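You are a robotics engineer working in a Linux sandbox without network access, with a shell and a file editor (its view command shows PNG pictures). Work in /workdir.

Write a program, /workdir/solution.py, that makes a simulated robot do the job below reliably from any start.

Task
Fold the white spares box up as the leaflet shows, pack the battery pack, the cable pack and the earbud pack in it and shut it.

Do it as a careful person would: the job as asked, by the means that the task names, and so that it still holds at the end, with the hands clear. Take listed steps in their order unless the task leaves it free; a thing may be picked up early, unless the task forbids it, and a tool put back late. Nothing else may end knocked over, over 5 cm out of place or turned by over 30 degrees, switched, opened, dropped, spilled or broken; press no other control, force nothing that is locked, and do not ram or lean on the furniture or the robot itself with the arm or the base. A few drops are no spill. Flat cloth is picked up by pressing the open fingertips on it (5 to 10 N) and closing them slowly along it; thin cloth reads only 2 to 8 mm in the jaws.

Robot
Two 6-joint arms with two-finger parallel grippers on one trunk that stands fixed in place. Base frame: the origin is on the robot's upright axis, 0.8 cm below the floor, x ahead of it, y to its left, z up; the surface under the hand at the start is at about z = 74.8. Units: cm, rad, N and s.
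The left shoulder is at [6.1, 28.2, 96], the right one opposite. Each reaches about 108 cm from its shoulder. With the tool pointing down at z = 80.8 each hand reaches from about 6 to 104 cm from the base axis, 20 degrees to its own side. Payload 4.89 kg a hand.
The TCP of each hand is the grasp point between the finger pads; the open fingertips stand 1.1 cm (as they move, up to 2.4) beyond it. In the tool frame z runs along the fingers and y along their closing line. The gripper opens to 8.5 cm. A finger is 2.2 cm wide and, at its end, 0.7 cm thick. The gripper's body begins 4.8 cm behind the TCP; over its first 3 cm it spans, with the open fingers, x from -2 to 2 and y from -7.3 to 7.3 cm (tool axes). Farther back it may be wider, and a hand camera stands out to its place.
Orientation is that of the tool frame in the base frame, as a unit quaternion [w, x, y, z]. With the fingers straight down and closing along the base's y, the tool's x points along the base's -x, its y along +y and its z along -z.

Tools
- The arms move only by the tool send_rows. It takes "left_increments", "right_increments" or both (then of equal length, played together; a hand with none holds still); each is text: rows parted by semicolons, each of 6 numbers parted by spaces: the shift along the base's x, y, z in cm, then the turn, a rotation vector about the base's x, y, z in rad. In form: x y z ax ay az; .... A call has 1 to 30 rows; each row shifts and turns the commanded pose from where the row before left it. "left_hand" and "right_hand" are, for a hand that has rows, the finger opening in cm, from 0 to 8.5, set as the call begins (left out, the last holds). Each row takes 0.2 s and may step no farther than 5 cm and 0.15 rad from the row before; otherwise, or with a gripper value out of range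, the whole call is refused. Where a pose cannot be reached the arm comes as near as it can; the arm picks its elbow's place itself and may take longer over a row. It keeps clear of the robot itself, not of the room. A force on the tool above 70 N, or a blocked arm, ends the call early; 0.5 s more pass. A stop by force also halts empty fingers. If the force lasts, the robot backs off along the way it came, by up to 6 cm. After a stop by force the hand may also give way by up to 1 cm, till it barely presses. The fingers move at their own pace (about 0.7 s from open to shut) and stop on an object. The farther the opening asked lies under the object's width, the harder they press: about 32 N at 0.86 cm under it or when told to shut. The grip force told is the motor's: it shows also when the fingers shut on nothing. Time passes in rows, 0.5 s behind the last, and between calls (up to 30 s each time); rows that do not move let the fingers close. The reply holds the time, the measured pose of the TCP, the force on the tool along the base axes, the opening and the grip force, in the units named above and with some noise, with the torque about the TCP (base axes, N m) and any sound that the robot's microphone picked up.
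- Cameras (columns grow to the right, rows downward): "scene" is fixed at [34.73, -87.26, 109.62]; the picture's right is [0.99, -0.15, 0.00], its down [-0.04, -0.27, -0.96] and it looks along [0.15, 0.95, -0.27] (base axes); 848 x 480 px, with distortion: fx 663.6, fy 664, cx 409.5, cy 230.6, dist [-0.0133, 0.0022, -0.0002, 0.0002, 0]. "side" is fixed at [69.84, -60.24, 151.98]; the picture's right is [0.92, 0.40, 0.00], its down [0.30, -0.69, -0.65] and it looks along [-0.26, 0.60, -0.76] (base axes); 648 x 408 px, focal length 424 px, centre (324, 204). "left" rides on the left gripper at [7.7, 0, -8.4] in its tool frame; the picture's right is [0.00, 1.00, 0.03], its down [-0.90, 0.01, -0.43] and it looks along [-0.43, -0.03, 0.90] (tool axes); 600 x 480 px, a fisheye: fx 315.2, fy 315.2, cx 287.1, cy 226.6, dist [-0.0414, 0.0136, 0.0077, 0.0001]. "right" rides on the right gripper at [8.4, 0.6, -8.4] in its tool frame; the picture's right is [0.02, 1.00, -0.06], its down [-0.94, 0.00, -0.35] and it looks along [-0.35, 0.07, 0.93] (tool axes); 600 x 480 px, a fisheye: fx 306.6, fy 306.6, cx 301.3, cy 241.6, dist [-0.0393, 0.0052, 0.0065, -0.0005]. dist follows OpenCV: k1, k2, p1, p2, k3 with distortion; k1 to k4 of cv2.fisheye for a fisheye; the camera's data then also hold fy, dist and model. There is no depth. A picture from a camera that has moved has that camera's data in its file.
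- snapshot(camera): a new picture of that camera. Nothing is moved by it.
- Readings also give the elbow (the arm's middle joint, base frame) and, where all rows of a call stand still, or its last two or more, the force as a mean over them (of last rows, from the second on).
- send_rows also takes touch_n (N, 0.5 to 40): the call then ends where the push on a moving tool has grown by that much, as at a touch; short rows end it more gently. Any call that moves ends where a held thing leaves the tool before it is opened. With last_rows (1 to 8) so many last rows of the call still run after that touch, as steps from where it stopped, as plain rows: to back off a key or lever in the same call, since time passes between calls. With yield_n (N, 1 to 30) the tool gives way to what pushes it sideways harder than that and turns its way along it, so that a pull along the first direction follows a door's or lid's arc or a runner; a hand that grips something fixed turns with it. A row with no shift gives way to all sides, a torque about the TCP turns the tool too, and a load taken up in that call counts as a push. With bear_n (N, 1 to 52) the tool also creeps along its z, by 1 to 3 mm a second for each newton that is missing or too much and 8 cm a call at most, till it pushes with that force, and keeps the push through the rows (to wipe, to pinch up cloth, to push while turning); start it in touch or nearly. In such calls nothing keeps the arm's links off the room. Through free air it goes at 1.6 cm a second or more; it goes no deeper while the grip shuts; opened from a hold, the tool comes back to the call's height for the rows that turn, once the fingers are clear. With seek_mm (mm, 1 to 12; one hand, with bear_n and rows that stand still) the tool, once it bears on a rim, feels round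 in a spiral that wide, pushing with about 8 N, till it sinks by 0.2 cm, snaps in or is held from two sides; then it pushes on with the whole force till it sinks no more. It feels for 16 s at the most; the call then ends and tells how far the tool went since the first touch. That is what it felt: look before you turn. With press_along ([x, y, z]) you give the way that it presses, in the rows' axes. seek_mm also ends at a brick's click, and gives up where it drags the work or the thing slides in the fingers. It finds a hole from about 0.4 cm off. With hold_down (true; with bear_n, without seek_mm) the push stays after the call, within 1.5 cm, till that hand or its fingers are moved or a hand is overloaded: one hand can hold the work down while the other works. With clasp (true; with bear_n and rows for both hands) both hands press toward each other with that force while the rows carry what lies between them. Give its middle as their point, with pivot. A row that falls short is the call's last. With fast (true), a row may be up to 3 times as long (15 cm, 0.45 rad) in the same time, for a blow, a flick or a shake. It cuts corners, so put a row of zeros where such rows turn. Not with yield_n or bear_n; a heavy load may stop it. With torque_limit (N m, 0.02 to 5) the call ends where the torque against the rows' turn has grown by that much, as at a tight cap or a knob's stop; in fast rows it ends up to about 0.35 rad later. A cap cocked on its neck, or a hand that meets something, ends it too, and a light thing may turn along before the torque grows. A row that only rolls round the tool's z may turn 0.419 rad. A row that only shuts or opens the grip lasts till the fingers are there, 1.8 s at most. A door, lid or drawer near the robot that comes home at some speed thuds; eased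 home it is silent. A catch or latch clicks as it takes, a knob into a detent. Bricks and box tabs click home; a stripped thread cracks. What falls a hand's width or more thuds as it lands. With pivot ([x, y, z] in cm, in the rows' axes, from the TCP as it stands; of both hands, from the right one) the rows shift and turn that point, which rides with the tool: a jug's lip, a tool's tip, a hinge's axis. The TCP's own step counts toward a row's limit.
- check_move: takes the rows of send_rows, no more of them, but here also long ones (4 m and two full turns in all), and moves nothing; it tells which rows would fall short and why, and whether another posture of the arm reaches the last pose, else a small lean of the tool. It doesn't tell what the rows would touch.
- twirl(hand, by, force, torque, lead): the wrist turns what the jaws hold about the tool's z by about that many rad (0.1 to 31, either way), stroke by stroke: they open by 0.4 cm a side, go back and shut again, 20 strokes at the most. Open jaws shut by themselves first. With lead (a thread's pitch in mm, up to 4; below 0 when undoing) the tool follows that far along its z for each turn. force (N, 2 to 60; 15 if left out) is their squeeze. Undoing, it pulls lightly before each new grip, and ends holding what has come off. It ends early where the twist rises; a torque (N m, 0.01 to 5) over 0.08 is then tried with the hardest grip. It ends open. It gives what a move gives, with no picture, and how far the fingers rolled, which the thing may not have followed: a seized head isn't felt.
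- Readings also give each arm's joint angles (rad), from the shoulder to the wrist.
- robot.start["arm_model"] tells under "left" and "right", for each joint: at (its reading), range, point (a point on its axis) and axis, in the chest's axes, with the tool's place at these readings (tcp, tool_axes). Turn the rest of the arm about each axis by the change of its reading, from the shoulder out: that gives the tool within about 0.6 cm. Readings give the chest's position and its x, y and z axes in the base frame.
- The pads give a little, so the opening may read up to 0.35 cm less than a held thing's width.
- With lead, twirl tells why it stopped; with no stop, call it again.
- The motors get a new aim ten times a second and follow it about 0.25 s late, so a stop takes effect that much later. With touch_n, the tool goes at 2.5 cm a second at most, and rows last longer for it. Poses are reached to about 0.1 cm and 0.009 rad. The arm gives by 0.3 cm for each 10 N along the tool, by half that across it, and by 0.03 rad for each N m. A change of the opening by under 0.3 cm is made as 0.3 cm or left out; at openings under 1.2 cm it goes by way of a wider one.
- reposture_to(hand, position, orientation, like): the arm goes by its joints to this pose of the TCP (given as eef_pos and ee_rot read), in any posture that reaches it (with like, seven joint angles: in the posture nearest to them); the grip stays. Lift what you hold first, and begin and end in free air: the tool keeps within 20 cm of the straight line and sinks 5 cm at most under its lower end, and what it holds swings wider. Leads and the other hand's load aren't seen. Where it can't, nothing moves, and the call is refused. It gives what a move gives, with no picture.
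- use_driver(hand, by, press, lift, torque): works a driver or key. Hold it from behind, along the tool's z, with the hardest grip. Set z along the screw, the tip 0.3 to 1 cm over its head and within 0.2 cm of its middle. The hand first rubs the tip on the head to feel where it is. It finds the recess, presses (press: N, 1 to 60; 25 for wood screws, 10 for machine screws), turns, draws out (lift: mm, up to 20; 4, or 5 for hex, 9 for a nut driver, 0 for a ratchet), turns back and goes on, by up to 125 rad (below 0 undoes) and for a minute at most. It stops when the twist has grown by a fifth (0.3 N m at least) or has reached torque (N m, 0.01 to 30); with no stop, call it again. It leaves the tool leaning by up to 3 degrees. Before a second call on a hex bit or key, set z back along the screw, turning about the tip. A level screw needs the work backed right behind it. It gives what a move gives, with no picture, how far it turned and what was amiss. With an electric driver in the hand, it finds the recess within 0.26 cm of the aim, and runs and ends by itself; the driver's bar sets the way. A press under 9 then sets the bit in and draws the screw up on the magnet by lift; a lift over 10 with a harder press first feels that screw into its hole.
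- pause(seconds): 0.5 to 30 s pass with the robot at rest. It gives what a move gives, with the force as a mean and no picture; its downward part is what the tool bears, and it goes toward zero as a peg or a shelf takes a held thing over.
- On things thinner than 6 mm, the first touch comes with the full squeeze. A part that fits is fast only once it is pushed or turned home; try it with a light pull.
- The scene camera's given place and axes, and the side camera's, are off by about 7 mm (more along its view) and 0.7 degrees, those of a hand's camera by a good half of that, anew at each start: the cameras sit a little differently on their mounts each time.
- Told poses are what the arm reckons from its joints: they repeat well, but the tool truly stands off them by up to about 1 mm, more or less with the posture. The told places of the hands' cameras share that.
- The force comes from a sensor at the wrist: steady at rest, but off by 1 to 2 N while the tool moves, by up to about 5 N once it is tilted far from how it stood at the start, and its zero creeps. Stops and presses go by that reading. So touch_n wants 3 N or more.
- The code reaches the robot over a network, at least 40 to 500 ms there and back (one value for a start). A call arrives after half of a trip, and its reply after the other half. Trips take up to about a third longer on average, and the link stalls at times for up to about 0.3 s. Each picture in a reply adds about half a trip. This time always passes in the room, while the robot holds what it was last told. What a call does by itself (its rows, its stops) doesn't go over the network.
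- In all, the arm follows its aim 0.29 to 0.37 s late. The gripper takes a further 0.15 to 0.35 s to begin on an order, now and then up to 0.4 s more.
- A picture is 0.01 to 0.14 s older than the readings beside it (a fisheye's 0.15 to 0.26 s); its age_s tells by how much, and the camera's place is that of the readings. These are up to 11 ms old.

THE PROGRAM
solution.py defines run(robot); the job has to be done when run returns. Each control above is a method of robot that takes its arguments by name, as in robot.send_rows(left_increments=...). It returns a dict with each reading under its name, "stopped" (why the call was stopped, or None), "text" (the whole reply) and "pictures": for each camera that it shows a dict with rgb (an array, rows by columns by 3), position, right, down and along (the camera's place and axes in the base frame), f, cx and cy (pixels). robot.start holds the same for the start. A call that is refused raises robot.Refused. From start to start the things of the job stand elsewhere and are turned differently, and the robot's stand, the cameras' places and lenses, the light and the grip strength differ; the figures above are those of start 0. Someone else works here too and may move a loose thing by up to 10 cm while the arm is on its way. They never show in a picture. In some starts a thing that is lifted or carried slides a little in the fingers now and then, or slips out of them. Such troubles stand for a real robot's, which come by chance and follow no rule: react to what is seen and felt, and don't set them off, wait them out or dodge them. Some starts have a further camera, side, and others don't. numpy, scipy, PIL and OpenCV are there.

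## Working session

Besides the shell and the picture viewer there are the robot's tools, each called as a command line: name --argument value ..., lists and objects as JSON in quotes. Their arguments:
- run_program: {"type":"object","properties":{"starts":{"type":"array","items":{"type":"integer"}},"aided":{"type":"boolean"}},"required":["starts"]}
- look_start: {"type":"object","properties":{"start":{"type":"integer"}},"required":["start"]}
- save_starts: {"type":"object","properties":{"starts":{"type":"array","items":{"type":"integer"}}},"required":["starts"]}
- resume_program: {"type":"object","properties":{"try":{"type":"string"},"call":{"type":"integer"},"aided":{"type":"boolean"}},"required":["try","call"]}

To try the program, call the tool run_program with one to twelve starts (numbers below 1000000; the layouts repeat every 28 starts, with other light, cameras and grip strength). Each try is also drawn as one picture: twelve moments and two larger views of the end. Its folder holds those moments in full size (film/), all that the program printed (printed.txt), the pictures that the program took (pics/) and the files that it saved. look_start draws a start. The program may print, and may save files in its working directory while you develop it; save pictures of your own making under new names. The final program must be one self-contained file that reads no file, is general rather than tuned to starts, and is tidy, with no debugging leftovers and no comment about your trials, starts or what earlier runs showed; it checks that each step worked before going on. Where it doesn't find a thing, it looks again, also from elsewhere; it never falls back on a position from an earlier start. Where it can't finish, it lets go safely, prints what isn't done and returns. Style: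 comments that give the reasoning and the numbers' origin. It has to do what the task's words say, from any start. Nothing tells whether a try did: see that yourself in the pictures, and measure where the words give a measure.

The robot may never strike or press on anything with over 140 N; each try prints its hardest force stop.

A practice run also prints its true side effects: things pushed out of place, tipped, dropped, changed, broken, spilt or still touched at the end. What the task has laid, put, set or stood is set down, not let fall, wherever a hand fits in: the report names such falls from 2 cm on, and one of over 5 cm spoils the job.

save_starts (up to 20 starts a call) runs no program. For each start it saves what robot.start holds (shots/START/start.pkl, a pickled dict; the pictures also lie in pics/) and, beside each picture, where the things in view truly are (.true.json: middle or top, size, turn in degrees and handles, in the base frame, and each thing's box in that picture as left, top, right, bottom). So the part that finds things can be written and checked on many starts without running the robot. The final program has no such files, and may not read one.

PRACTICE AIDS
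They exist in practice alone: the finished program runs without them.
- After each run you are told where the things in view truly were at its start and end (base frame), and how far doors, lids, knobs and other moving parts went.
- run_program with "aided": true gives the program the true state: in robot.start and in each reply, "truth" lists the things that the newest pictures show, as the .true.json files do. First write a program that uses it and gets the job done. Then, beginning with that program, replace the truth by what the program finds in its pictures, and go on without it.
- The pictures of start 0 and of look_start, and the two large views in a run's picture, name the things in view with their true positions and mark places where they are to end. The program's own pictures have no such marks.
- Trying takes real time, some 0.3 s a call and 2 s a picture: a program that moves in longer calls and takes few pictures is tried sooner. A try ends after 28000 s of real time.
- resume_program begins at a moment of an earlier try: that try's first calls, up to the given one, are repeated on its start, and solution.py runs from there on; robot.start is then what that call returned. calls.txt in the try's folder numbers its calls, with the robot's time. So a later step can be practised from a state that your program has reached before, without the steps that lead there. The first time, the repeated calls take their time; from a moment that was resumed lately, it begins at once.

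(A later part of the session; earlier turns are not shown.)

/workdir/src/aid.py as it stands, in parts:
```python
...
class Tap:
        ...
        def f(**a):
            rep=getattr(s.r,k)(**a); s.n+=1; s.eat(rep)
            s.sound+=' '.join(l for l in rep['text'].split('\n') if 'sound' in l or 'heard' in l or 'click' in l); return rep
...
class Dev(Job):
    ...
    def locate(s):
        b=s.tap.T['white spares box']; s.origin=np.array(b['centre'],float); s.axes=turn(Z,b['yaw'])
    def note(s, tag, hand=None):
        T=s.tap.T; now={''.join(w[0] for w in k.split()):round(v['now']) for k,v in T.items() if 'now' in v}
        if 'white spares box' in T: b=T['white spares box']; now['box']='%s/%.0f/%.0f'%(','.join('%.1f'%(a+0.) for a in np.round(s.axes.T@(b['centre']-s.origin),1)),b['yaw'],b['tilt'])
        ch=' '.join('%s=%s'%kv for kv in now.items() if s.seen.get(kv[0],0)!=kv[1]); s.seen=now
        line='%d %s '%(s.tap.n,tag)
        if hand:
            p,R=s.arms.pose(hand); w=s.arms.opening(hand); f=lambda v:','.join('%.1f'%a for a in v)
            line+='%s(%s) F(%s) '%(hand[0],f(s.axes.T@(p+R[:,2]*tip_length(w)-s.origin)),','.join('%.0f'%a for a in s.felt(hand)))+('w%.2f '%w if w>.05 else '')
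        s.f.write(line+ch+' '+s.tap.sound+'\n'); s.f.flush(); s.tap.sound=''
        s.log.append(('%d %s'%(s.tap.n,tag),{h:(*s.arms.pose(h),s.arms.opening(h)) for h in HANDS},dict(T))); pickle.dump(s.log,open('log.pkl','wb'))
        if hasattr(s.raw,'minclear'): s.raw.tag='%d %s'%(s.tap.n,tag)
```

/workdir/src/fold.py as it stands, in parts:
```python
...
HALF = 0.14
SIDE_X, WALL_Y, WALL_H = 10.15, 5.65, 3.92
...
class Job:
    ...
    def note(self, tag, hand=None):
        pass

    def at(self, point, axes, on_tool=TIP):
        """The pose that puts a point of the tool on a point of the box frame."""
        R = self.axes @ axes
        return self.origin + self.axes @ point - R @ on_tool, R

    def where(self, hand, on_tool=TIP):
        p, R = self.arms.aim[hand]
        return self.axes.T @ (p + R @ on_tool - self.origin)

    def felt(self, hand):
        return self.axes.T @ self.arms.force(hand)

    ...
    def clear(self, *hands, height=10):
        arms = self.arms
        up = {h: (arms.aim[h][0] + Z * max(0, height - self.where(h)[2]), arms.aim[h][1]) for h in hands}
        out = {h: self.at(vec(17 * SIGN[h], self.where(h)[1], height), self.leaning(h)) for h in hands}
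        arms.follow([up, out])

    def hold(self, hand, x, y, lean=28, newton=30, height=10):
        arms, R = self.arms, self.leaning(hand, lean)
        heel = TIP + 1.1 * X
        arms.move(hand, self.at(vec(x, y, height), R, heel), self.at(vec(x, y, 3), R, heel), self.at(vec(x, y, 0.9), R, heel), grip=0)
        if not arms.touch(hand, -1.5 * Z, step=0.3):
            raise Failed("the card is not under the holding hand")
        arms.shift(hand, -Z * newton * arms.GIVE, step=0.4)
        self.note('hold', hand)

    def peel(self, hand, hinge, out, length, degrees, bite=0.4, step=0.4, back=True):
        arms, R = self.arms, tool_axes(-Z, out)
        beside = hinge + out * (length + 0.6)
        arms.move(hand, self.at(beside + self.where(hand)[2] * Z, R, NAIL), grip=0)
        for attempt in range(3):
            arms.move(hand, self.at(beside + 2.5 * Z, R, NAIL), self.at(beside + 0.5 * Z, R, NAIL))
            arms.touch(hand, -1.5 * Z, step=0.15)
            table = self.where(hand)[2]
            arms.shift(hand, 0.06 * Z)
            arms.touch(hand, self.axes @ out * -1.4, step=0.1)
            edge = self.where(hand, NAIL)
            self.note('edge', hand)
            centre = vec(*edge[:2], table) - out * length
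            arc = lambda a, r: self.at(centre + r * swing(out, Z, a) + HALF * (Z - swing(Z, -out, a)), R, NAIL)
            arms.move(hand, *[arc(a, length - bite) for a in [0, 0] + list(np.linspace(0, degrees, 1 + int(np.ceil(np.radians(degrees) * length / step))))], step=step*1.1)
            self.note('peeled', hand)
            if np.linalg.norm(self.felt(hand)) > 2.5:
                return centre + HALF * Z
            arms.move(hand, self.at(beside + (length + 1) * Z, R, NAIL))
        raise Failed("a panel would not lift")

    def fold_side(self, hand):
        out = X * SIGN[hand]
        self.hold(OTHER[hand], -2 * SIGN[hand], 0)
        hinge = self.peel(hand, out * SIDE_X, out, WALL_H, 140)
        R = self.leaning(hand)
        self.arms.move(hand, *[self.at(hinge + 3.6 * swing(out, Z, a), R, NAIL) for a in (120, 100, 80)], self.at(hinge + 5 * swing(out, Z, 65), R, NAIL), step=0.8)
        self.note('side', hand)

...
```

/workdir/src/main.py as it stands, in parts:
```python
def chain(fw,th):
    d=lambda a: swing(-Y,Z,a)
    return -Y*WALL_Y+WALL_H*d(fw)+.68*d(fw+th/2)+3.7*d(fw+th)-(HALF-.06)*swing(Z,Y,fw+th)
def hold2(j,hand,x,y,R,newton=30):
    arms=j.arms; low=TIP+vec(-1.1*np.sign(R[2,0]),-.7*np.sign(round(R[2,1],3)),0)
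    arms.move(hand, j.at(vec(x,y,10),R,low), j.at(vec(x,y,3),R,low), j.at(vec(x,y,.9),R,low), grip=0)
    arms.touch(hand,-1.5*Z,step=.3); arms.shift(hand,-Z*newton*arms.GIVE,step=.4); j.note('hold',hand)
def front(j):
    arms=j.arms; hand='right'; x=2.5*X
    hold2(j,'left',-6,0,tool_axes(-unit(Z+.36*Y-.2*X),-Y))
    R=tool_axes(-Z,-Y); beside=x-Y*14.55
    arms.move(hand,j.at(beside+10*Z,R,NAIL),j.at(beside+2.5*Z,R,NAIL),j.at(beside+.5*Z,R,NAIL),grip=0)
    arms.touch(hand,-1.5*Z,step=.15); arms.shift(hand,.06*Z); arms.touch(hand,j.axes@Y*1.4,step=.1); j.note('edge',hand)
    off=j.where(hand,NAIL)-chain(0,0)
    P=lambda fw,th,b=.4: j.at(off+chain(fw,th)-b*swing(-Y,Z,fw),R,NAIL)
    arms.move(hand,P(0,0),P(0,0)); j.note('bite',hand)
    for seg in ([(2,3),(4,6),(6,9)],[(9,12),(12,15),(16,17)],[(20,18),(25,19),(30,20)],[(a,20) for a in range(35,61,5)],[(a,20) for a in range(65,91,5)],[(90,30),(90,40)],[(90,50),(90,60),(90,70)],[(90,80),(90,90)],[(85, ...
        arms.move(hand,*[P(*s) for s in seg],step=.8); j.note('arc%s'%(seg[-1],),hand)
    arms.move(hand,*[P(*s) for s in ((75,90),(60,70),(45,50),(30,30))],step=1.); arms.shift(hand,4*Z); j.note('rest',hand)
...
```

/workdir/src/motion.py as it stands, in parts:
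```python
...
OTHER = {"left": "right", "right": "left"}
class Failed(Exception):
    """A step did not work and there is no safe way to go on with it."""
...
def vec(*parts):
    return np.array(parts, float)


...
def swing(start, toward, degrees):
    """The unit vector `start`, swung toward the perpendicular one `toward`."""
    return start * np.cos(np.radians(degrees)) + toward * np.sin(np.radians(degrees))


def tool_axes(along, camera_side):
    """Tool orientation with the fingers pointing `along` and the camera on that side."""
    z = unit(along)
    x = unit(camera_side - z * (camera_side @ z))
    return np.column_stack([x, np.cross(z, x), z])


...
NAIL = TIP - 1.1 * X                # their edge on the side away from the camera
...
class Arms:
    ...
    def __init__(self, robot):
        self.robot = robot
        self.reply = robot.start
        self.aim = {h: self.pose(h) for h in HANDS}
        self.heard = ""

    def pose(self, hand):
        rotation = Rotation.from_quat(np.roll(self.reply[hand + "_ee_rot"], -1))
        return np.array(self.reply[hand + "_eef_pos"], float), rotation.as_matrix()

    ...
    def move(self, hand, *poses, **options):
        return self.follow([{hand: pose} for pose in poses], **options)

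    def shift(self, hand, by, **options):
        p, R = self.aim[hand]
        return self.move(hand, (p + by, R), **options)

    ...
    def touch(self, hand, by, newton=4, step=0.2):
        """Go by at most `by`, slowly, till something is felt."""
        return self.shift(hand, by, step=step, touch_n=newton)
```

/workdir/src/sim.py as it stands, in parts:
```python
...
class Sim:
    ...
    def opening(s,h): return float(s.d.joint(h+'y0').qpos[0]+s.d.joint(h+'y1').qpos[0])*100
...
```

```bash
cd /workdir && python3 - <<'EOF'
import re
p='src/motion.py'; s=open(p).read()
s+='''

    def bear(self, hand, newton):
        """Press straight down, and keep that up while the other hand works."""
        self.move(hand, *[self.aim[hand]] * 5, bear_n=newton, hold_down=True, press_along=[0, 0, -1])
        self.bearing.add(hand)

    def ease(self, hand):
        """End that press. It crept by an untold way, so the aim is taken anew in free air."""
        if hand in self.bearing:
            self.bearing.discard(hand)
            self.shift(hand, 2.2 * Z, step=1.2)
            self.aim[hand] = self.pose(hand)
'''
s=s.replace('''        self.heard = ""\n''','''        self.heard = ""\n        self.bearing = set()\n''').replace("newton)\n\n\n    def bear","newton)\n\n    def bear")
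open(p,'w').write(s)
p='src/fold.py'; s=open(p).read()
s=s.replace("arms.shift(hand, -Z * newton * arms.GIVE, step=0.4)","arms.bear(hand, newton)")
s=s.replace("""        arms = self.arms
        up = {""","""        arms = self.arms
        for hand in hands:
            arms.ease(hand)
        up = {""")
open(p,'w').write(s)
p='src/main.py'; s=open(p).read()
s=s.replace("arms.shift(hand,-Z*newton*arms.GIVE,step=.4)","arms.bear(hand,newton)")
open(p,'w').write(s)
p='src/aid.py'; s=open(p).read()
s=s.replace("        s.f.write(line+ch","            if np.linalg.norm(s.felt(OTHER[hand]))>3: line+='O(%s) '%','.join('%.0f'%a for a in s.felt(OTHER[hand]))\n        s.f.write(line+ch").replace("','.join('%.0f'%a for a in s.felt(hand))","f(s.felt(hand))")
open(p,'w').write(s)
EOF
./mk
```

```text
(no output)
```

run_program --starts '[3]' --aided true

```text
start 3: the program ran to its end; ended at 65 s after 25 calls; force stops 0; side effects: order box is still touched; picture: runs/013_start3/film.png
truly, at the start (base frame, cm): white spares box middle [62.2, -1.9, 73.5], turned -107.0 degrees; battery pack middle [49.9, 27.8, 74.2], turned 90.0 degrees; white spares box inside top [62.3, -2.0, 73.6], turned -107.0 degrees; cable pack middle [50.0, 17.7, 74.1], turned -162.0 degrees; earbud pack middle [47.3, -26.2, 74.1], turned -39.0 degrees; white spares box right side middle [58.6, -13.5, 73.5], turned to 0.0 degrees (shut 90.0, open 0.0); white spares box right back ear middle [65.8, -15.7, 73.5], turned to 0.0 degrees (shut 90.0, open 0.0); white spares box right front ear middle [51.2, -11.2, 73.5], turned to 0.0 degrees (shut 90.0, open 0.0); white spares box right lid wing middle [73.2, -17.0, 73.5], turned to 0.0 degrees (shut 90.0, open 0.0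); white spares box back wall middle [69.5, -4.2, 73.5], turned to -0.0 degrees (shut 90.0, open 0.0); white spares box front wall middle [54.9, 0.3, 73.5], turned to -0.0 degrees (shut 90.0, open 0.0); white spares box lid middle [76.2, -6.3, 73.5], turned to -0.0 degrees (shut 90.0, open 0.0); white spares box wall top middle [52.7, 1.0, 73.5], turned to -0.0 degrees (shut 90.0, open 0.0); white spares box left front ear middle [58.4, 11.9, 73.5], turned to 0.0 degrees (shut 90.0, open 0.0); white spares box inner wall middle [50.6, 1.7, 73.5], turned to 0.0 degrees (shut 90.0, open 0.0); white spares box left side middle [65.8, 9.6, 73.5], turned to 0.0 degrees (shut 90.0, open 0.0)
truly, at the end (base frame, cm): white spares box middle [62.4, -1.9, 73.5], turned -107.0 degrees; battery pack middle [49.9, 27.8, 74.2], turned 90.0 degrees; white spares box inside top [62.5, -1.9, 73.6], turned -107.0 degrees; cable pack middle [50.0, 17.7, 74.1], turned -162.0 degrees; earbud pack middle [47.3, -26.2, 74.1], turned -39.0 degrees; white spares box right side middle [58.8, -13.5, 73.5], turned to 0.0 degrees (shut 90.0, open 0.0); white spares box back wall middle [69.7, -4.2, 73.5], turned to 0.0 degrees (shut 90.0, open 0.0); white spares box front wall middle [55.1, 0.4, 73.5], turned to -0.0 degrees (shut 90.0, open 0.0); white spares box left side middle [66.0, 9.7, 73.5], turned to 0.0 degrees (shut 90.0, open 0.0); white spares box wall top middle [52.9, 1.0, 73.5], turned to -0.0 degrees (shut 90.0, open 0.0); white spares box right back ear middle [66.0, -15.7, 73.5], turned to 0.0 degrees (shut 90.0, open 0.0); white spares box right front ear middle [51.4, -11.2, 73.5], turned to 0.0 degrees (shut 90.0, open 0.0); white spares box inner wall middle [50.8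, 1.7, 73.5], turned to -0.0 degrees (shut 90.0, open 0.0); white spares box left back ear middle [73.2, 7.4, 73.5], turned to 0.0 degrees (shut 90.0, open 0.0); white spares box left front ear middle [58.6, 11.9, 73.5], turned to -0.0 degrees (shut 90.0, open 0.0); white spares box lid middle [76.5, -6.3, 73.5], turned to -0.0 degrees (shut 90.0, open 0.0)
truly, parts that move: white spares box right side turns from 90 (shut) to 0 (open) degrees: 0 at the start, 0 to 0.6 on the way, 0 at the end; white spares box right back ear turns from 90 (shut) to 0 (open) degrees: 0 at the start, 0 to 0 on the way, 0 at the end; white spares box right front ear turns from 90 (shut) to 0 (open) degrees: 0 at the start, 0 to 0 on the way, 0 at the end; white spares box right lid wing turns from 90 (shut) to 0 (open) degrees: 0 at the start, 0 to 0 on the way, 0 at the end; white spares box back wall turns from 90 (shut) to 0 (open) degrees: -0 at the start, -0 to -0 on the way, 0 at the end; white spares box front wall turns from 90 (shut) to 0 (open) degrees: -0 at the start, -0 to -0 on the way, -0 at the end; white spares box lid turns from 90 (shut) to 0 (open) degrees: -0 at the start, -0 to -0 on the way, -0 at the end; white spares box wall top turns from 90 (shut) to 0 (open) degrees: -0 at the start, -0 to -0 on the way, -0 at the end
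a panel would not lift
```

```bash
cd /workdir && cat runs/013_start3/log.txt
```

```text
6 hold l(-1.0,0.0,0.6) F(0.1,-8.1,29.2) box=0.0,0.0,0.0/-107/0 
11 edge r(15.2,0.0,-0.1) F(0.9,-0.6,-0.5) O(0,-7,29)  
12 peeled r(8.7,-0.1,2.3) F(0.4,0.0,-0.2) O(-1,-5,29) box=0.0,0.1,0.0/-107/0 
17 edge r(15.1,0.1,-0.1) F(0.9,0.5,-0.3) O(1,-5,29)  
18 peeled r(8.6,0.0,2.4) F(0.2,-0.3,-0.2) O(-2,-5,29)  
23 edge r(15.1,0.0,-0.1) F(0.3,0.1,-0.1) O(-2,-5,29) rs=1 box=-0.1,0.2,0.0/-107/0 
24 peeled r(8.6,0.0,2.3) F(0.3,-0.1,0.1) O(-2,-5,29) rs=0 
```

```bash
cd /workdir && cat runs/010_start14/printed.txt | head -12; cat > src/x1.py <<'EOF'
def run(robot):
    j=Dev(robot); j.locate(); a=j.arms; h='right'; R=tool_axes(-Z,X)
    def st(t):
        p,Rr=a.pose(h); q=j.axes.T@(p+Rr@NAIL-j.origin); w=j.where(h,NAIL)
        j.f.write('%s aim %.2f %.2f is %.2f %.2f F %.1f %.1f a %.1f w %.2f\n'%(t,w[0],w[2],q[0],q[2],*j.felt(h)[[0,2]],j.tap.T['right side']['now'],a.opening(h))); j.f.flush()
    for bite in (.4,.7):
        a.move(h,j.at(vec(15,0,2),R,NAIL),j.at(vec(14.7,0,.5),R,NAIL)); st('free')
        a.touch(h,-1.5*Z,step=.15); st('table'); a.shift(h,.06*Z); st('up'); a.touch(h,j.axes@X*-1.4,step=.1); st('edge')
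        for k in range(2): a.shift(h,j.axes@X*-bite/2); st('bite')
        for dz,dx in ((.1,0),(.1,0),(.1,0),(.2,.02),(.3,.05),(.4,.1),(.5,.2)): a.shift(h,Z*dz-j.axes@X*dx); st('rise')
EOF
./mk x1
```

```text
x table 14.63,-0.16 F0.1,0.1 a0.0
 dz 0.2 14.08,0.02 F1.0,0.1 a0.5
 dz 0.1 14.12,-0.09 F1.0,-0.2 a0.1
 dz 0.0 14.12,-0.10 F1.3,-0.3 a0.2
 d 0.15 14.12,-0.17 F4.0,0.0 a0.1 | 14.12,-0.17 F3.9,0.1 a0.1 | 14.10,-0.05 F4.7,-0.7 a1.4 | 14.11,0.02 F4.8,-1.2 a2.6 | 14.10,0.25 F5.0,-1.2 a5.0 | 14.06,0.36 F5.8,-1.6 a6.4
 d 0.3 14.09,-0.17 F8.6,0.0 a0.4 | 14.09,-0.10 F9.0,0.0 a1.4 | 14.09,-0.02 F8.8,-0.1 a2.4 | 14.09,0.02 F8.9,-0.4 a3.4 | 14.06,0.20 F8.4,-1.1 a5.7 | 14.04,0.33 F8.8,-1.9 a7.7
pad table 14.67,-0.08 F0.3,0.3 a0.1
 dz 0.2 13.79,0.16 F-0.3,2.2 a-0.0
 dz 0.1 14.02,-0.03 F2.2,0.3 a0.6
 dz 0.0 14.02,-0.07 F2.0,0.3 a0.8
 d 0.15 14.01,-0.11 F5.5,0.0 a0.8 | 14.01,-0.05 F5.6,-0.7 a2.1 | 13.98,0.05 F5.8,-1.0 a3.2 | 13.98,0.11 F5.7,-1.3 a4.2 | 13.99,0.27 F5.3,-1.5 a6.4 | 13.96,0.43 F4.7,-1.9 a8.4
 d 0.3 13.95,-0.07 F9.7,0.0 a0.4 | 13.93,0.00 F9.7,0.0 a1.7 | 13.91,0.09 F9.7,-0.2 a2.8 | 13.91,0.15 F9.9,-0.6 a3.8 | 13.90,0.29 F9.3,-0.6 a6.0 | 13.86,0.43 F9.6,-1.5 a8.2
```

resume_program --try "013_start3" --call 8 --aided true

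```text
start 3: the program ran to its end; ended at 56 s after 26 calls; force stops 0; side effects: order box is still touched; picture: runs/014_start3/film.png
truly, at the start (base frame, cm): white spares box middle [62.2, -1.9, 73.5], turned -107.0 degrees; battery pack middle [49.9, 27.8, 74.2], turned 90.0 degrees; white spares box inside top [62.3, -2.0, 73.6], turned -107.0 degrees; cable pack middle [50.0, 17.7, 74.1], turned -162.0 degrees; earbud pack middle [47.3, -26.2, 74.1], turned -39.0 degrees; white spares box right side middle [58.6, -13.5, 73.5], turned to 0.0 degrees (shut 90.0, open 0.0); white spares box right back ear middle [65.8, -15.7, 73.5], turned to 0.0 degrees (shut 90.0, open 0.0); white spares box right front ear middle [51.2, -11.2, 73.5], turned to 0.0 degrees (shut 90.0, open 0.0); white spares box right lid wing middle [73.2, -17.0, 73.5], turned to 0.0 degrees (shut 90.0, open 0.0); white spares box back wall middle [69.5, -4.2, 73.5], turned to -0.0 degrees (shut 90.0, open 0.0); white spares box front wall middle [54.9, 0.3, 73.5], turned to -0.0 degrees (shut 90.0, open 0.0); white spares box lid middle [76.2, -6.3, 73.5], turned to -0.0 degrees (shut 90.0, open 0.0); white spares box wall top middle [52.7, 1.0, 73.5], turned to -0.0 degrees (shut 90.0, open 0.0); white spares box left front ear middle [58.4, 11.9, 73.5], turned to 0.0 degrees (shut 90.0, open 0.0); white spares box inner wall middle [50.6, 1.7, 73.5], turned to 0.0 degrees (shut 90.0, open 0.0); white spares box left side middle [65.8, 9.6, 73.5], turned to 0.0 degrees (shut 90.0, open 0.0)
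truly, at the end (base frame, cm): white spares box middle [62.5, -1.7, 73.5], turned -107.0 degrees; battery pack middle [49.9, 27.8, 74.2], turned 90.0 degrees; white spares box inside top [62.6, -1.7, 73.6], turned -107.0 degrees; cable pack middle [50.0, 17.7, 74.1], turned -162.0 degrees; earbud pack middle [47.3, -26.2, 74.1], turned -39.0 degrees; white spares box right side middle [58.9, -13.3, 73.5], turned to 1.1 degrees (shut 90.0, open 0.0); white spares box back wall middle [69.8, -3.9, 73.5], turned to 0.0 degrees (shut 90.0, open 0.0); white spares box front wall middle [55.2, 0.5, 73.5], turned to 0.0 degrees (shut 90.0, open 0.0); white spares box right front ear middle [51.5, -11.0, 73.5], turned to 0.0 degrees (shut 90.0, open 0.0); white spares box right back ear middle [66.2, -15.5, 73.5], turned to 0.0 degrees (shut 90.0, open 0.0); white spares box left side middle [66.0, 9.9, 73.5], turned to 0.0 degrees (shut 90.0, open 0.0); white spares box wall top middle [53.0, 1.2, 73.5], turned to -0.0 degrees (shut 90.0, open 0.0); white spares box inner wall middle [50.8, 1.9, 73.5], turned to -0.0 degrees (shut 90.0, open 0.0); white spares box left back ear middle [73.2, 7.6, 73.5], turned to 0.0 degrees (shut 90.0, open 0.0); white spares box left front ear middle [58.6, 12.1, 73.5], turned to 0.0 degrees (shut 90.0, open 0.0); white spares box lid middle [76.6, -6.0, 73.5], turned to 0.0 degrees (shut 90.0, open 0.0)
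truly, parts that move: white spares box right side turns from 90 (shut) to 0 (open) degrees: 0 at the start, 0 to 16.3 on the way, 1.1 at the end; white spares box right back ear turns from 90 (shut) to 0 (open) degrees: 0 at the start, 0 to 0 on the way, 0 at the end; white spares box right front ear turns from 90 (shut) to 0 (open) degrees: 0 at the start, 0 to 0 on the way, 0 at the end; white spares box right lid wing turns from 90 (shut) to 0 (open) degrees: 0 at the start, 0 to 0 on the way, 0 at the end; white spares box back wall turns from 90 (shut) to 0 (open) degrees: -0 at the start, -0 to -0 on the way, 0 at the end; white spares box front wall turns from 90 (shut) to 0 (open) degrees: -0 at the start, -0 to -0 on the way, 0 at the end; white spares box lid turns from 90 (shut) to 0 (open) degrees: -0 at the start, -0 to -0 on the way, 0 at the end; white spares box wall top turns from 90 (shut) to 0 (open) degrees: -0 at the start, -0 to -0 on the way, -0 at the end
```

```bash
cd /workdir && cat runs/014_start3/log.txt
```

```text
free aim 14.70 0.50 is 14.72 0.50 F -0.4 0.2 a 0.0 w 0.00
table aim 14.70 -0.15 is 14.76 -0.15 F 0.0 0.1 a 0.0 w 0.00
up aim 14.70 -0.09 is 14.77 -0.14 F -0.0 0.2 a 0.0 w 0.00
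edge aim 14.08 -0.09 is 14.09 -0.08 F 0.3 -0.2 a 0.5 w 0.00
bite aim 13.88 -0.09 is 14.08 -0.12 F 6.0 1.1 a -0.0 w 0.00
bite aim 13.68 -0.09 is 14.03 -0.12 F 10.6 -0.1 a 0.0 w 0.00
rise aim 13.68 0.01 is 14.02 -0.12 F 10.3 -0.5 a 0.0 w 0.00
rise aim 13.68 0.11 is 13.99 0.03 F 8.5 -1.1 a 2.4 w 0.00
rise aim 13.68 0.21 is 13.99 0.14 F 8.6 -1.6 a 3.6 w 0.00
rise aim 13.66 0.41 is 13.97 0.30 F 7.5 -1.8 a 6.0 w 0.00
rise aim 13.61 0.71 is 13.90 0.52 F 8.5 -1.8 a 9.8 w 0.00
rise aim 13.51 1.11 is 13.46 1.10 F 0.2 -0.3 a -0.0 w 0.00
rise aim 13.31 1.61 is 13.29 1.55 F 0.5 -0.6 a -0.0 w 0.00
free aim 14.70 0.50 is 14.68 0.51 F 0.2 0.1 a 0.0 w 0.00
table aim 14.70 -0.16 is 14.69 -0.16 F -0.3 0.1 a 0.0 w 0.00
up aim 14.70 -0.10 is 14.70 -0.13 F 0.3 0.0 a 0.0 w 0.00
edge aim 13.98 -0.10 is 13.98 -0.12 F 0.7 -0.6 a 0.3 w 0.00
bite aim 13.63 -0.10 is 13.97 -0.11 F 8.6 -0.3 a 0.3 w 0.00
bite aim 13.28 -0.10 is 13.82 -0.15 F 16.1 0.1 a 0.0 w 0.00
rise aim 13.28 0.00 is 13.82 -0.08 F 14.3 -0.2 a 1.2 w 0.00
rise aim 13.28 0.10 is 13.75 0.02 F 14.0 -0.1 a 2.4 w 0.00
rise aim 13.28 0.20 is 13.77 0.10 F 13.8 -0.3 a 3.5 w 0.00
rise aim 13.26 0.40 is 13.75 0.26 F 13.3 -1.2 a 6.0 w 0.00
rise aim 13.21 0.70 is 13.70 0.54 F 12.8 -1.5 a 10.2 w 0.00
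rise aim 13.11 1.10 is 13.59 0.98 F 13.7 -1.0 a 16.3 w 0.00
rise aim 12.91 1.60 is 12.84 1.56 F 0.4 -0.4 a 1.1 w 0.00
```

```bash
cd /workdir && cat > src/x1.py <<'EOF'
def run(robot):
    j=Dev(robot); j.locate(); a=j.arms; h='right'; R=tool_axes(-Z,X)
    def st(t):
        p,Rr=a.pose(h); q=j.axes.T@(p+Rr@NAIL-j.origin); w=j.where(h,NAIL); F=j.felt(h); an=j.tap.T['right side']['now']
        j.f.write('%s is %.2f %.2f %.2f F %.1f %.1f %.1f a %.1f off %.2f dem %.0f O %.0f\n'%(t,*q,*F,an,q[2]-3.92*np.sin(np.radians(an)),an+np.degrees(np.arctan2(-F[2],F[0])),j.felt('left')[0])); j.f.flush()
    def find():
        a.move(h,j.at(vec(15,0,3),R,NAIL),j.at(vec(14.7,0,.5),R,NAIL))
        a.touch(h,-1.5*Z,step=.15); a.shift(h,.04*Z); a.touch(h,j.axes@X*-1.4,step=.1); st('edge')
    find(); a.shift(h,j.axes@X*-.3); st('bite')
    for d in (.3,.4,-.8,-.4): a.shift(h,j.axes@Y*d,step=.1); st('slide')
    for k in range(2):
        find(); c=j.where(h,NAIL)-3.92*X
        for an in (0,8,12,15,17,19,21,23,25,28,32,40):
            a.move(h,j.at(c+3.92*swing(X,Z,an)-.6*X,R,NAIL),step=.1); st(an)
            if j.felt(h)[0]<2: break
EOF
./mk x1
```

```text
(no output)
```

resume_program --try "013_start3" --call 8 --aided true

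```text
start 3: the program ran to its end; ended at 93 s after 41 calls; force stops 0; side effects: order box is still touched; order box right side is still touched; picture: runs/015_start3/film.png
truly, at the start (base frame, cm): white spares box middle [62.2, -1.9, 73.5], turned -107.0 degrees; battery pack middle [49.9, 27.8, 74.2], turned 90.0 degrees; white spares box inside top [62.3, -2.0, 73.6], turned -107.0 degrees; cable pack middle [50.0, 17.7, 74.1], turned -162.0 degrees; earbud pack middle [47.3, -26.2, 74.1], turned -39.0 degrees; white spares box right side middle [58.6, -13.5, 73.5], turned to 0.0 degrees (shut 90.0, open 0.0); white spares box right back ear middle [65.8, -15.7, 73.5], turned to 0.0 degrees (shut 90.0, open 0.0); white spares box right front ear middle [51.2, -11.2, 73.5], turned to 0.0 degrees (shut 90.0, open 0.0); white spares box right lid wing middle [73.2, -17.0, 73.5], turned to 0.0 degrees (shut 90.0, open 0.0); white spares box back wall middle [69.5, -4.2, 73.5], turned to -0.0 degrees (shut 90.0, open 0.0); white spares box front wall middle [54.9, 0.3, 73.5], turned to -0.0 degrees (shut 90.0, open 0.0); white spares box lid middle [76.2, -6.3, 73.5], turned to -0.0 degrees (shut 90.0, open 0.0); white spares box wall top middle [52.7, 1.0, 73.5], turned to -0.0 degrees (shut 90.0, open 0.0); white spares box left front ear middle [58.4, 11.9, 73.5], turned to 0.0 degrees (shut 90.0, open 0.0); white spares box inner wall middle [50.6, 1.7, 73.5], turned to 0.0 degrees (shut 90.0, open 0.0); white spares box left side middle [65.8, 9.6, 73.5], turned to 0.0 degrees (shut 90.0, open 0.0)
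truly, at the end (base frame, cm): white spares box middle [62.6, -1.7, 73.5], turned -106.0 degrees; battery pack middle [49.9, 27.8, 74.2], turned 90.0 degrees; white spares box inside top [62.7, -1.7, 73.6], turned -106.0 degrees; cable pack middle [50.0, 17.7, 74.1], turned -162.0 degrees; earbud pack middle [47.3, -26.2, 74.1], turned -39.0 degrees; white spares box right side middle [59.4, -12.4, 75.1], turned to 57.3 degrees (shut 90.0, open 0.0); white spares box right front ear middle [52.0, -10.2, 75.1], turned to -0.0 degrees (shut 90.0, open 0.0); white spares box back wall middle [69.9, -3.9, 73.5], turned to 0.0 degrees (shut 90.0, open 0.0); white spares box front wall middle [55.2, 0.5, 73.5], turned to 0.1 degrees (shut 90.0, open 0.0); white spares box right back ear middle [66.6, -14.6, 75.1], turned to 0.0 degrees (shut 90.0, open 0.0); white spares box left side middle [66.0, 9.9, 73.5], turned to 0.0 degrees (shut 90.0, open 0.0); white spares box wall top middle [53.0, 1.1, 73.5], turned to -0.0 degrees (shut 90.0, open 0.0); white spares box inner wall middle [50.9, 1.8, 73.5], turned to -0.0 degrees (shut 90.0, open 0.0); white spares box left back ear middle [73.2, 7.8, 73.5], turned to 0.0 degrees (shut 90.0, open 0.0); white spares box left front ear middle [58.6, 12.1, 73.5], turned to 0.0 degrees (shut 90.0, open 0.0); white spares box lid middle [76.7, -5.9, 73.5], turned to 0.0 degrees (shut 90.0, open 0.0)
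truly, parts that move: white spares box right side turns from 90 (shut) to 0 (open) degrees: 0 at the start, 0 to 57.3 on the way, 57.3 at the end; white spares box right back ear turns from 90 (shut) to 0 (open) degrees: 0 at the start, 0 to 0 on the way, 0 at the end; white spares box right front ear turns from 90 (shut) to 0 (open) degrees: 0 at the start, 0 to 0 on the way, -0 at the end; white spares box right lid wing turns from 90 (shut) to 0 (open) degrees: 0 at the start, 0 to 0 on the way, 0 at the end; white spares box back wall turns from 90 (shut) to 0 (open) degrees: -0 at the start, -0 to -0 on the way, 0 at the end; white spares box front wall turns from 90 (shut) to 0 (open) degrees: -0 at the start, -0 to 0.1 on the way, 0.1 at the end; white spares box lid turns from 90 (shut) to 0 (open) degrees: -0 at the start, -0 to -0 on the way, 0 at the end; white spares box wall top turns from 90 (shut) to 0 (open) degrees: -0 at the start, -0 to -0 on the way, -0 at the end
```

```bash
cd /workdir && cat runs/015_start3/log.txt
```

```text
edge is 14.09 -0.05 -0.08 F -0.0 0.1 -0.4 a 0.2 off -0.10 dem 94 O 0
bite is 14.07 0.04 -0.13 F 7.8 -1.2 0.2 a 0.2 off -0.15 dem -1 O -0
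slide is 13.98 0.25 -0.14 F 7.1 -2.2 -0.4 a 0.0 off -0.14 dem 3 O -1
slide is 13.97 0.59 -0.17 F 6.3 -3.6 0.4 a 0.0 off -0.17 dem -4 O -2
slide is 13.94 0.02 -0.15 F 4.4 2.0 -0.5 a 0.1 off -0.16 dem 7 O -2
slide is 13.96 -0.42 -0.17 F 5.0 1.6 0.0 a 0.1 off -0.17 dem 0 O -2
edge is 13.97 -0.11 -0.13 F 1.0 0.2 -0.3 a 1.0 off -0.20 dem 18 O -1
0 is 13.79 -0.02 -0.19 F 13.7 -1.4 -0.2 a 0.2 off -0.20 dem 1 O -4
8 is 13.76 0.01 0.27 F 13.1 0.6 -1.4 a 7.0 off -0.20 dem 13 O -4
12 is 13.72 -0.00 0.53 F 13.1 1.2 -1.7 a 10.5 off -0.18 dem 18 O -4
15 is 13.68 0.01 0.71 F 13.2 1.2 -1.5 a 13.5 off -0.20 dem 20 O -4
17 is 13.64 -0.01 0.85 F 13.5 0.6 -1.4 a 15.5 off -0.19 dem 21 O -4
19 is 13.60 -0.02 1.02 F 13.6 0.5 -0.6 a 18.3 off -0.21 dem 21 O -5
21 is 13.54 -0.00 1.17 F 13.5 0.4 -0.3 a 20.4 off -0.19 dem 22 O -5
23 is 13.47 0.00 1.32 F 13.0 0.3 0.2 a 23.0 off -0.21 dem 22 O -4
25 is 13.39 0.00 1.47 F 13.6 0.7 0.7 a 25.4 off -0.21 dem 22 O -5
28 is 13.28 0.01 1.70 F 12.9 0.7 1.9 a 28.9 off -0.20 dem 20 O -5
32 is 13.10 0.01 1.99 F 12.3 0.1 2.6 a 34.0 off -0.20 dem 22 O -5
40 is 12.73 0.00 2.51 F 11.6 -2.9 4.6 a 43.5 off -0.19 dem 22 O -5
edge is 13.60 -0.04 -0.10 F 1.1 0.0 -0.3 a 17.8 off -1.30 dem 33 O -4
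0 is 13.53 -0.02 -0.00 F 18.5 -2.7 4.6 a 19.2 off -1.29 dem 5 O -5
8 is 13.34 -0.02 0.45 F 13.3 0.8 3.7 a 26.7 off -1.31 dem 11 O -5
12 is 13.19 -0.04 0.75 F 10.5 0.7 2.9 a 31.8 off -1.31 dem 16 O -5
15 is 13.13 -0.01 0.90 F 8.0 0.6 1.5 a 34.2 off -1.30 dem 24 O -5
17 is 13.02 -0.00 1.05 F 6.1 1.1 0.2 a 36.9 off -1.31 dem 35 O -5
19 is 12.92 0.00 1.19 F 5.7 1.1 0.2 a 39.2 off -1.29 dem 37 O -5
21 is 12.84 -0.02 1.27 F 5.0 1.2 0.6 a 41.4 off -1.33 dem 35 O -5
23 is 12.81 -0.02 1.36 F 3.9 1.5 -1.2 a 42.6 off -1.30 dem 60 O -5
25 is 12.73 -0.02 1.44 F 3.9 1.3 -1.4 a 44.0 off -1.29 dem 64 O -5
28 is 12.58 -0.07 1.63 F 3.4 0.6 -1.6 a 47.4 off -1.26 dem 73 O -5
32 is 12.42 -0.06 1.84 F 3.2 -0.4 -1.9 a 50.7 off -1.20 dem 82 O -5
40 is 12.06 -0.04 2.30 F 2.7 0.4 -1.9 a 57.3 off -1.00 dem 92 O -4
```

```bash
cd /workdir
python3 - <<'EOF'
p='src/fold.py'; s=open(p).read()
a=s.index('    def peel'); b=s.index('    def fold_side')
s=s[:a]+'''    def peel(self, hand, hinge, out, length, degrees, bite=0.7, first=30):
        arms, R = self.arms, tool_axes(-Z, out)
        beside = hinge + out * (length + 0.6)
        arms.move(hand, self.at(beside + self.where(hand)[2] * Z, R, NAIL), grip=0)
        for attempt in range(4):
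            arms.move(hand, self.at(beside + 2.5 * Z, R, NAIL), self.at(beside + 0.5 * Z, R, NAIL))
            arms.touch(hand, -1.5 * Z, step=0.15)
            arms.shift(hand, 0.04 * Z)
            arms.touch(hand, self.axes @ out * -1.6, step=0.1)
            centre = self.where(hand, NAIL) - out * length
            self.note('edge', hand)
            arc = lambda a, b: self.at(centre + (length - b) * swing(out, Z, a) + HALF * (Z - swing(Z, -out, a)), R, NAIL)
            arms.move(hand, *[self.at(centre + length * swing(out, Z, a) - bite * out, R, NAIL) for a in np.linspace(0, first, 5)], step=0.11)
            self.note('peeled', hand)
            if self.felt(hand) @ out > 2.5:
                if degrees > first:
                    arms.move(hand, *[arc(a, bite * .8) for a in np.arange(first + 10, degrees + 1, 10)], step=0.3)
                    self.note('arc', hand)
                return centre + HALF * Z
            arms.move(hand, self.at(beside + (length * .5 + 1) * Z, R, NAIL))
        raise Failed("a panel would not lift")

'''+s[b:]
s=s.replace('newton=30, height','newton=38, height')
open(p,'w').write(s)
p='src/main.py'; s=open(p).read()
a=s.index("    arms.move(hand,j.at(beside+10"); b=s.index("        arms.move(hand,*[P(*s) for s in seg]")
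s=s[:a]+'''    c=j.peel(hand,x-Y*WALL_Y,-Y,8.3,0,bite=.4,first=20)
    off=c-HALF*Z-8.3*Y-chain(0,0)
    P=lambda fw,th,b=.3: j.at(off+chain(fw,th)-b*swing(-Y,Z,fw),R,NAIL)
    for seg in ([(20,18),(25,19),(30,20)],[(a,20) for a in range(35,61,5)],[(a,20) for a in range(65,91,5)],[(90,30),(90,40)],[(90,50),(90,60),(90,70)],[(90,80),(90,90)],[(85,100),(80,110)]):
'''+s[b:].replace('step=.8','step=.4')
s=s.replace('newton=30','newton=38')
open(p,'w').write(s)
EOF
./mk
```

```text
(no output)
```

run_program --starts '[3]' --aided true

```text
start 3: the program ran to its end; ended at 194 s after 72 calls; force stops 0; side effects: order box is still touched; picture: runs/016_start3/film.png
truly, at the start (base frame, cm): white spares box middle [62.2, -1.9, 73.5], turned -107.0 degrees; battery pack middle [49.9, 27.8, 74.2], turned 90.0 degrees; white spares box inside top [62.3, -2.0, 73.6], turned -107.0 degrees; cable pack middle [50.0, 17.7, 74.1], turned -162.0 degrees; earbud pack middle [47.3, -26.2, 74.1], turned -39.0 degrees; white spares box right side middle [58.6, -13.5, 73.5], turned to 0.0 degrees (shut 90.0, open 0.0); white spares box right back ear middle [65.8, -15.7, 73.5], turned to 0.0 degrees (shut 90.0, open 0.0); white spares box right front ear middle [51.2, -11.2, 73.5], turned to 0.0 degrees (shut 90.0, open 0.0); white spares box right lid wing middle [73.2, -17.0, 73.5], turned to 0.0 degrees (shut 90.0, open 0.0); white spares box back wall middle [69.5, -4.2, 73.5], turned to -0.0 degrees (shut 90.0, open 0.0); white spares box front wall middle [54.9, 0.3, 73.5], turned to -0.0 degrees (shut 90.0, open 0.0); white spares box lid middle [76.2, -6.3, 73.5], turned to -0.0 degrees (shut 90.0, open 0.0); white spares box wall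 top middle [52.7, 1.0, 73.5], turned to -0.0 degrees (shut 90.0, open 0.0); white spares box left front ear middle [58.4, 11.9, 73.5], turned to 0.0 degrees (shut 90.0, open 0.0); white spares box inner wall middle [50.6, 1.7, 73.5], turned to 0.0 degrees (shut 90.0, open 0.0); white spares box left side middle [65.8, 9.6, 73.5], turned to 0.0 degrees (shut 90.0, open 0.0)
truly, at the end (base frame, cm): white spares box middle [63.0, -2.0, 73.5], turned -106.0 degrees; battery pack middle [49.9, 27.8, 74.2], turned 90.0 degrees; white spares box inside top [63.2, -2.0, 73.6], turned -106.0 degrees; cable pack middle [50.0, 17.7, 74.1], turned -162.0 degrees; earbud pack middle [47.3, -26.2, 74.1], turned -39.0 degrees; white spares box left side middle [66.1, 8.9, 75.1], turned to 54.5 degrees (shut 90.0, open 0.0); white spares box left front ear middle [60.5, 8.4, 76.5], turned to 91.6 degrees (shut 90.0, open 0.0); white spares box left back ear middle [71.1, 5.5, 76.3], turned to 80.2 degrees (shut 90.0, open 0.0); white spares box inner wall middle [55.4, 0.2, 79.6], turned to 0.9 degrees (shut 90.0, open 0.0); white spares box front wall middle [56.8, -0.2, 75.3], turned to 67.1 degrees (shut 90.0, open 0.0); white spares box wall top middle [56.0, 0.0, 77.4], turned to 5.4 degrees (shut 90.0, open 0.0); white spares box back wall middle [70.3, -4.1, 73.5], turned to 0.0 degrees (shut 90.0, open 0.0); white spares box right front ear middle [55.4, -9.5, 76.5], turned to 92.1 degrees (shut 90.0, open 0.0); white spares box lid middle [77.1, -6.1, 73.5], turned to 0.0 degrees (shut 90.0, open 0.0); white spares box left lid wing middle [80.5, 4.5, 73.5], turned to 0.0 degrees (shut 90.0, open 0.0); white spares box right back ear middle [65.8, -12.7, 76.4], turned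 to 82.1 degrees (shut 90.0, open 0.0)
truly, parts that move: white spares box right side turns from 90 (shut) to 0 (open) degrees: 0 at the start, 0 to 135.2 on the way, 50.6 at the end; white spares box right back ear turns from 90 (shut) to 0 (open) degrees: 0 at the start, -1.5 to 158.7 on the way, 82.1 at the end; white spares box right front ear turns from 90 (shut) to 0 (open) degrees: 0 at the start, -1.5 to 160.4 on the way, 92.1 at the end; white spares box right lid wing turns from 90 (shut) to 0 (open) degrees: 0 at the start, 0 to 0 on the way, 0 at the end; white spares box back wall turns from 90 (shut) to 0 (open) degrees: -0 at the start, -0 to -0 on the way, 0 at the end; white spares box front wall turns from 90 (shut) to 0 (open) degrees: -0 at the start, -0 to 120.1 on the way, 67.1 at the end; white spares box lid turns from 90 (shut) to 0 (open) degrees: -0 at the start, -0 to -0 on the way, 0 at the end; white spares box wall top turns from 90 (shut) to 0 (open) degrees: -0 at the start, -0 to 17.1 on the way, 5.4 at the end
```

```bash
cd /workdir && cat runs/016_start3/log.txt
```

```text
6 hold l(-1.0,0.0,0.6) F(0.5,-10.9,38.9) box=0.0,0.0,0.0/-107/0 
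11 edge r(15.2,0.1,-0.2) F(0.7,-0.4,-0.1) O(1,-9,39)  
12 peeled r(14.4,0.2,1.8) F(13.5,0.9,2.6) O(-4,-7,38) rs=29 box=-0.2,0.1,0.0/-107/0 
13 arc r(8.7,0.1,2.5) F(1.7,0.4,4.8) O(-3,-6,37) rs=135 rbe=-2 rfe=-2 
14 side r(13.3,0.0,4.6) F(-0.5,0.3,-0.3) O(-4,-6,38) rs=70 rbe=-1 rfe=-1 
19 hold r(1.0,0.0,0.6) F(4.8,-8.3,38.2) box=-0.2,0.2,0.0/-107/0 
24 edge l(-15.3,0.1,-0.1) F(-1.4,-1.3,0.3) O(4,-8,38)  
25 peeled l(-14.7,0.1,2.0) F(-14.0,1.0,4.2) O(7,-6,38) ls=33 box=-0.1,0.2,0.0/-107/0 
26 arc l(-8.7,0.1,2.8) F(3.9,-1.4,11.5) O(6,-6,38) lfe=-1 ls=135 lbe=-1 box=-0.1,0.3,0.0/-107/0 
27 side l(-13.5,0.1,4.6) F(0.2,0.1,0.8) O(6,-6,38) ls=70 
29 ear l(-8.7,-2.9,2.7) F(0.5,-0.3,2.4) O(5,-6,38) lfe=154 ls=64 
30 rest l(-10.3,-7.1,7.5) F(0.6,0.6,1.9) O(5,-5,38) lfe=80 ls=63 
32 ear l(-8.7,3.1,2.7) F(1.2,0.1,1.5) O(5,-5,38) ls=64 lbe=155 box=-0.2,0.3,0.0/-107/0 
33 rest l(-10.3,7.4,7.5) F(0.6,-0.5,1.0) O(5,-5,37) ls=62 lbe=80 
38 hold l(-1.0,0.1,0.6) F(1.0,-10.0,37.0)  
40 ear r(8.7,-3.1,2.9) F(0.1,-0.8,-0.1) O(1,-9,36) rs=61 rfe=153 box=-0.1,0.3,0.0/-107/0 
41 rest r(10.2,-7.3,7.5) F(0.7,-0.4,-0.6) O(1,-8,36) rfe=83 
43 ear r(8.7,2.9,2.8) F(0.5,-0.6,-0.2) O(1,-8,36) rs=62 rbe=159 
44 rest r(10.2,7.1,7.6) F(0.5,-0.8,-0.8) O(1,-8,36) rs=61 rbe=82 box=-0.1,0.4,0.0/-107/0 
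49 hold l(-5.3,-1.0,0.5) F(-1.3,-11.5,38.3) rfe=82 box=0.0,0.0,0.0/-107/0 
54 edge r(2.4,-14.9,-0.1) F(-0.2,-2.1,-0.7) O(-1,-9,38) box=0.1,0.1,0.0/-107/0 
56 peeled r(2.4,-14.1,2.7) F(0.0,-0.7,-0.4) O(-1,-6,37) wt=1 iw=1 box=0.0,0.3,0.0/-107/0 
61 edge r(2.4,-14.7,-0.1) F(-1.0,-3.0,0.0) O(-1,-5,37)  
63 peeled r(2.5,-14.1,2.6) F(-0.6,-5.6,-1.2) O(-1,-3,36) fw=13 wt=8 iw=7 box=0.1,0.4,0.0/-106/0 
64 arc(30, 20) r(2.5,-12.8,4.9) F(-0.2,-5.5,-0.6) O(-1,-2,36) fw=29 wt=10 iw=9 box=0.0,0.5,0.0/-106/0 
65 arc(60, 20) r(2.4,-9.3,7.4) F(0.9,-3.8,0.8) O(-1,-2,36) fw=60 
66 arc(90, 20) r(2.4,-5.2,7.7) F(0.4,-2.9,0.7) O(-1,-2,36) rfe=95 fw=92 wt=8 lfe=95 iw=7 
67 arc(90, 40) r(2.4,-3.9,7.2) F(0.8,-2.9,3.0) O(-1,-4,38) rfe=114 fw=101 wt=10 lfe=116 iw=8 
68 arc(90, 70) r(2.4,-2.6,5.8) F(0.1,-1.8,6.9) O(-1,-4,39) rs=59 rfe=149 fw=112 wt=17 lfe=150 iw=12 ls=59 
69 arc(90, 90) r(2.4,-2.4,5.6) F(6.6,-10.9,32.2) O(-0,4,35) rs=55 rfe=156 fw=116 lfe=156 iw=6 ls=55 
70 arc(80, 110) r(2.2,-2.9,4.9) F(0.3,-9.0,29.4) O(-0,3,39) rs=51 rfe=160 fw=120 wt=14 lfe=159 iw=0 ls=51 
72 rest r(2.4,-11.9,9.4) F(0.1,-0.8,-0.9) O(-1,-1,38) rfe=92 fw=67 wt=5 lfe=92 iw=1 ls=54 
```

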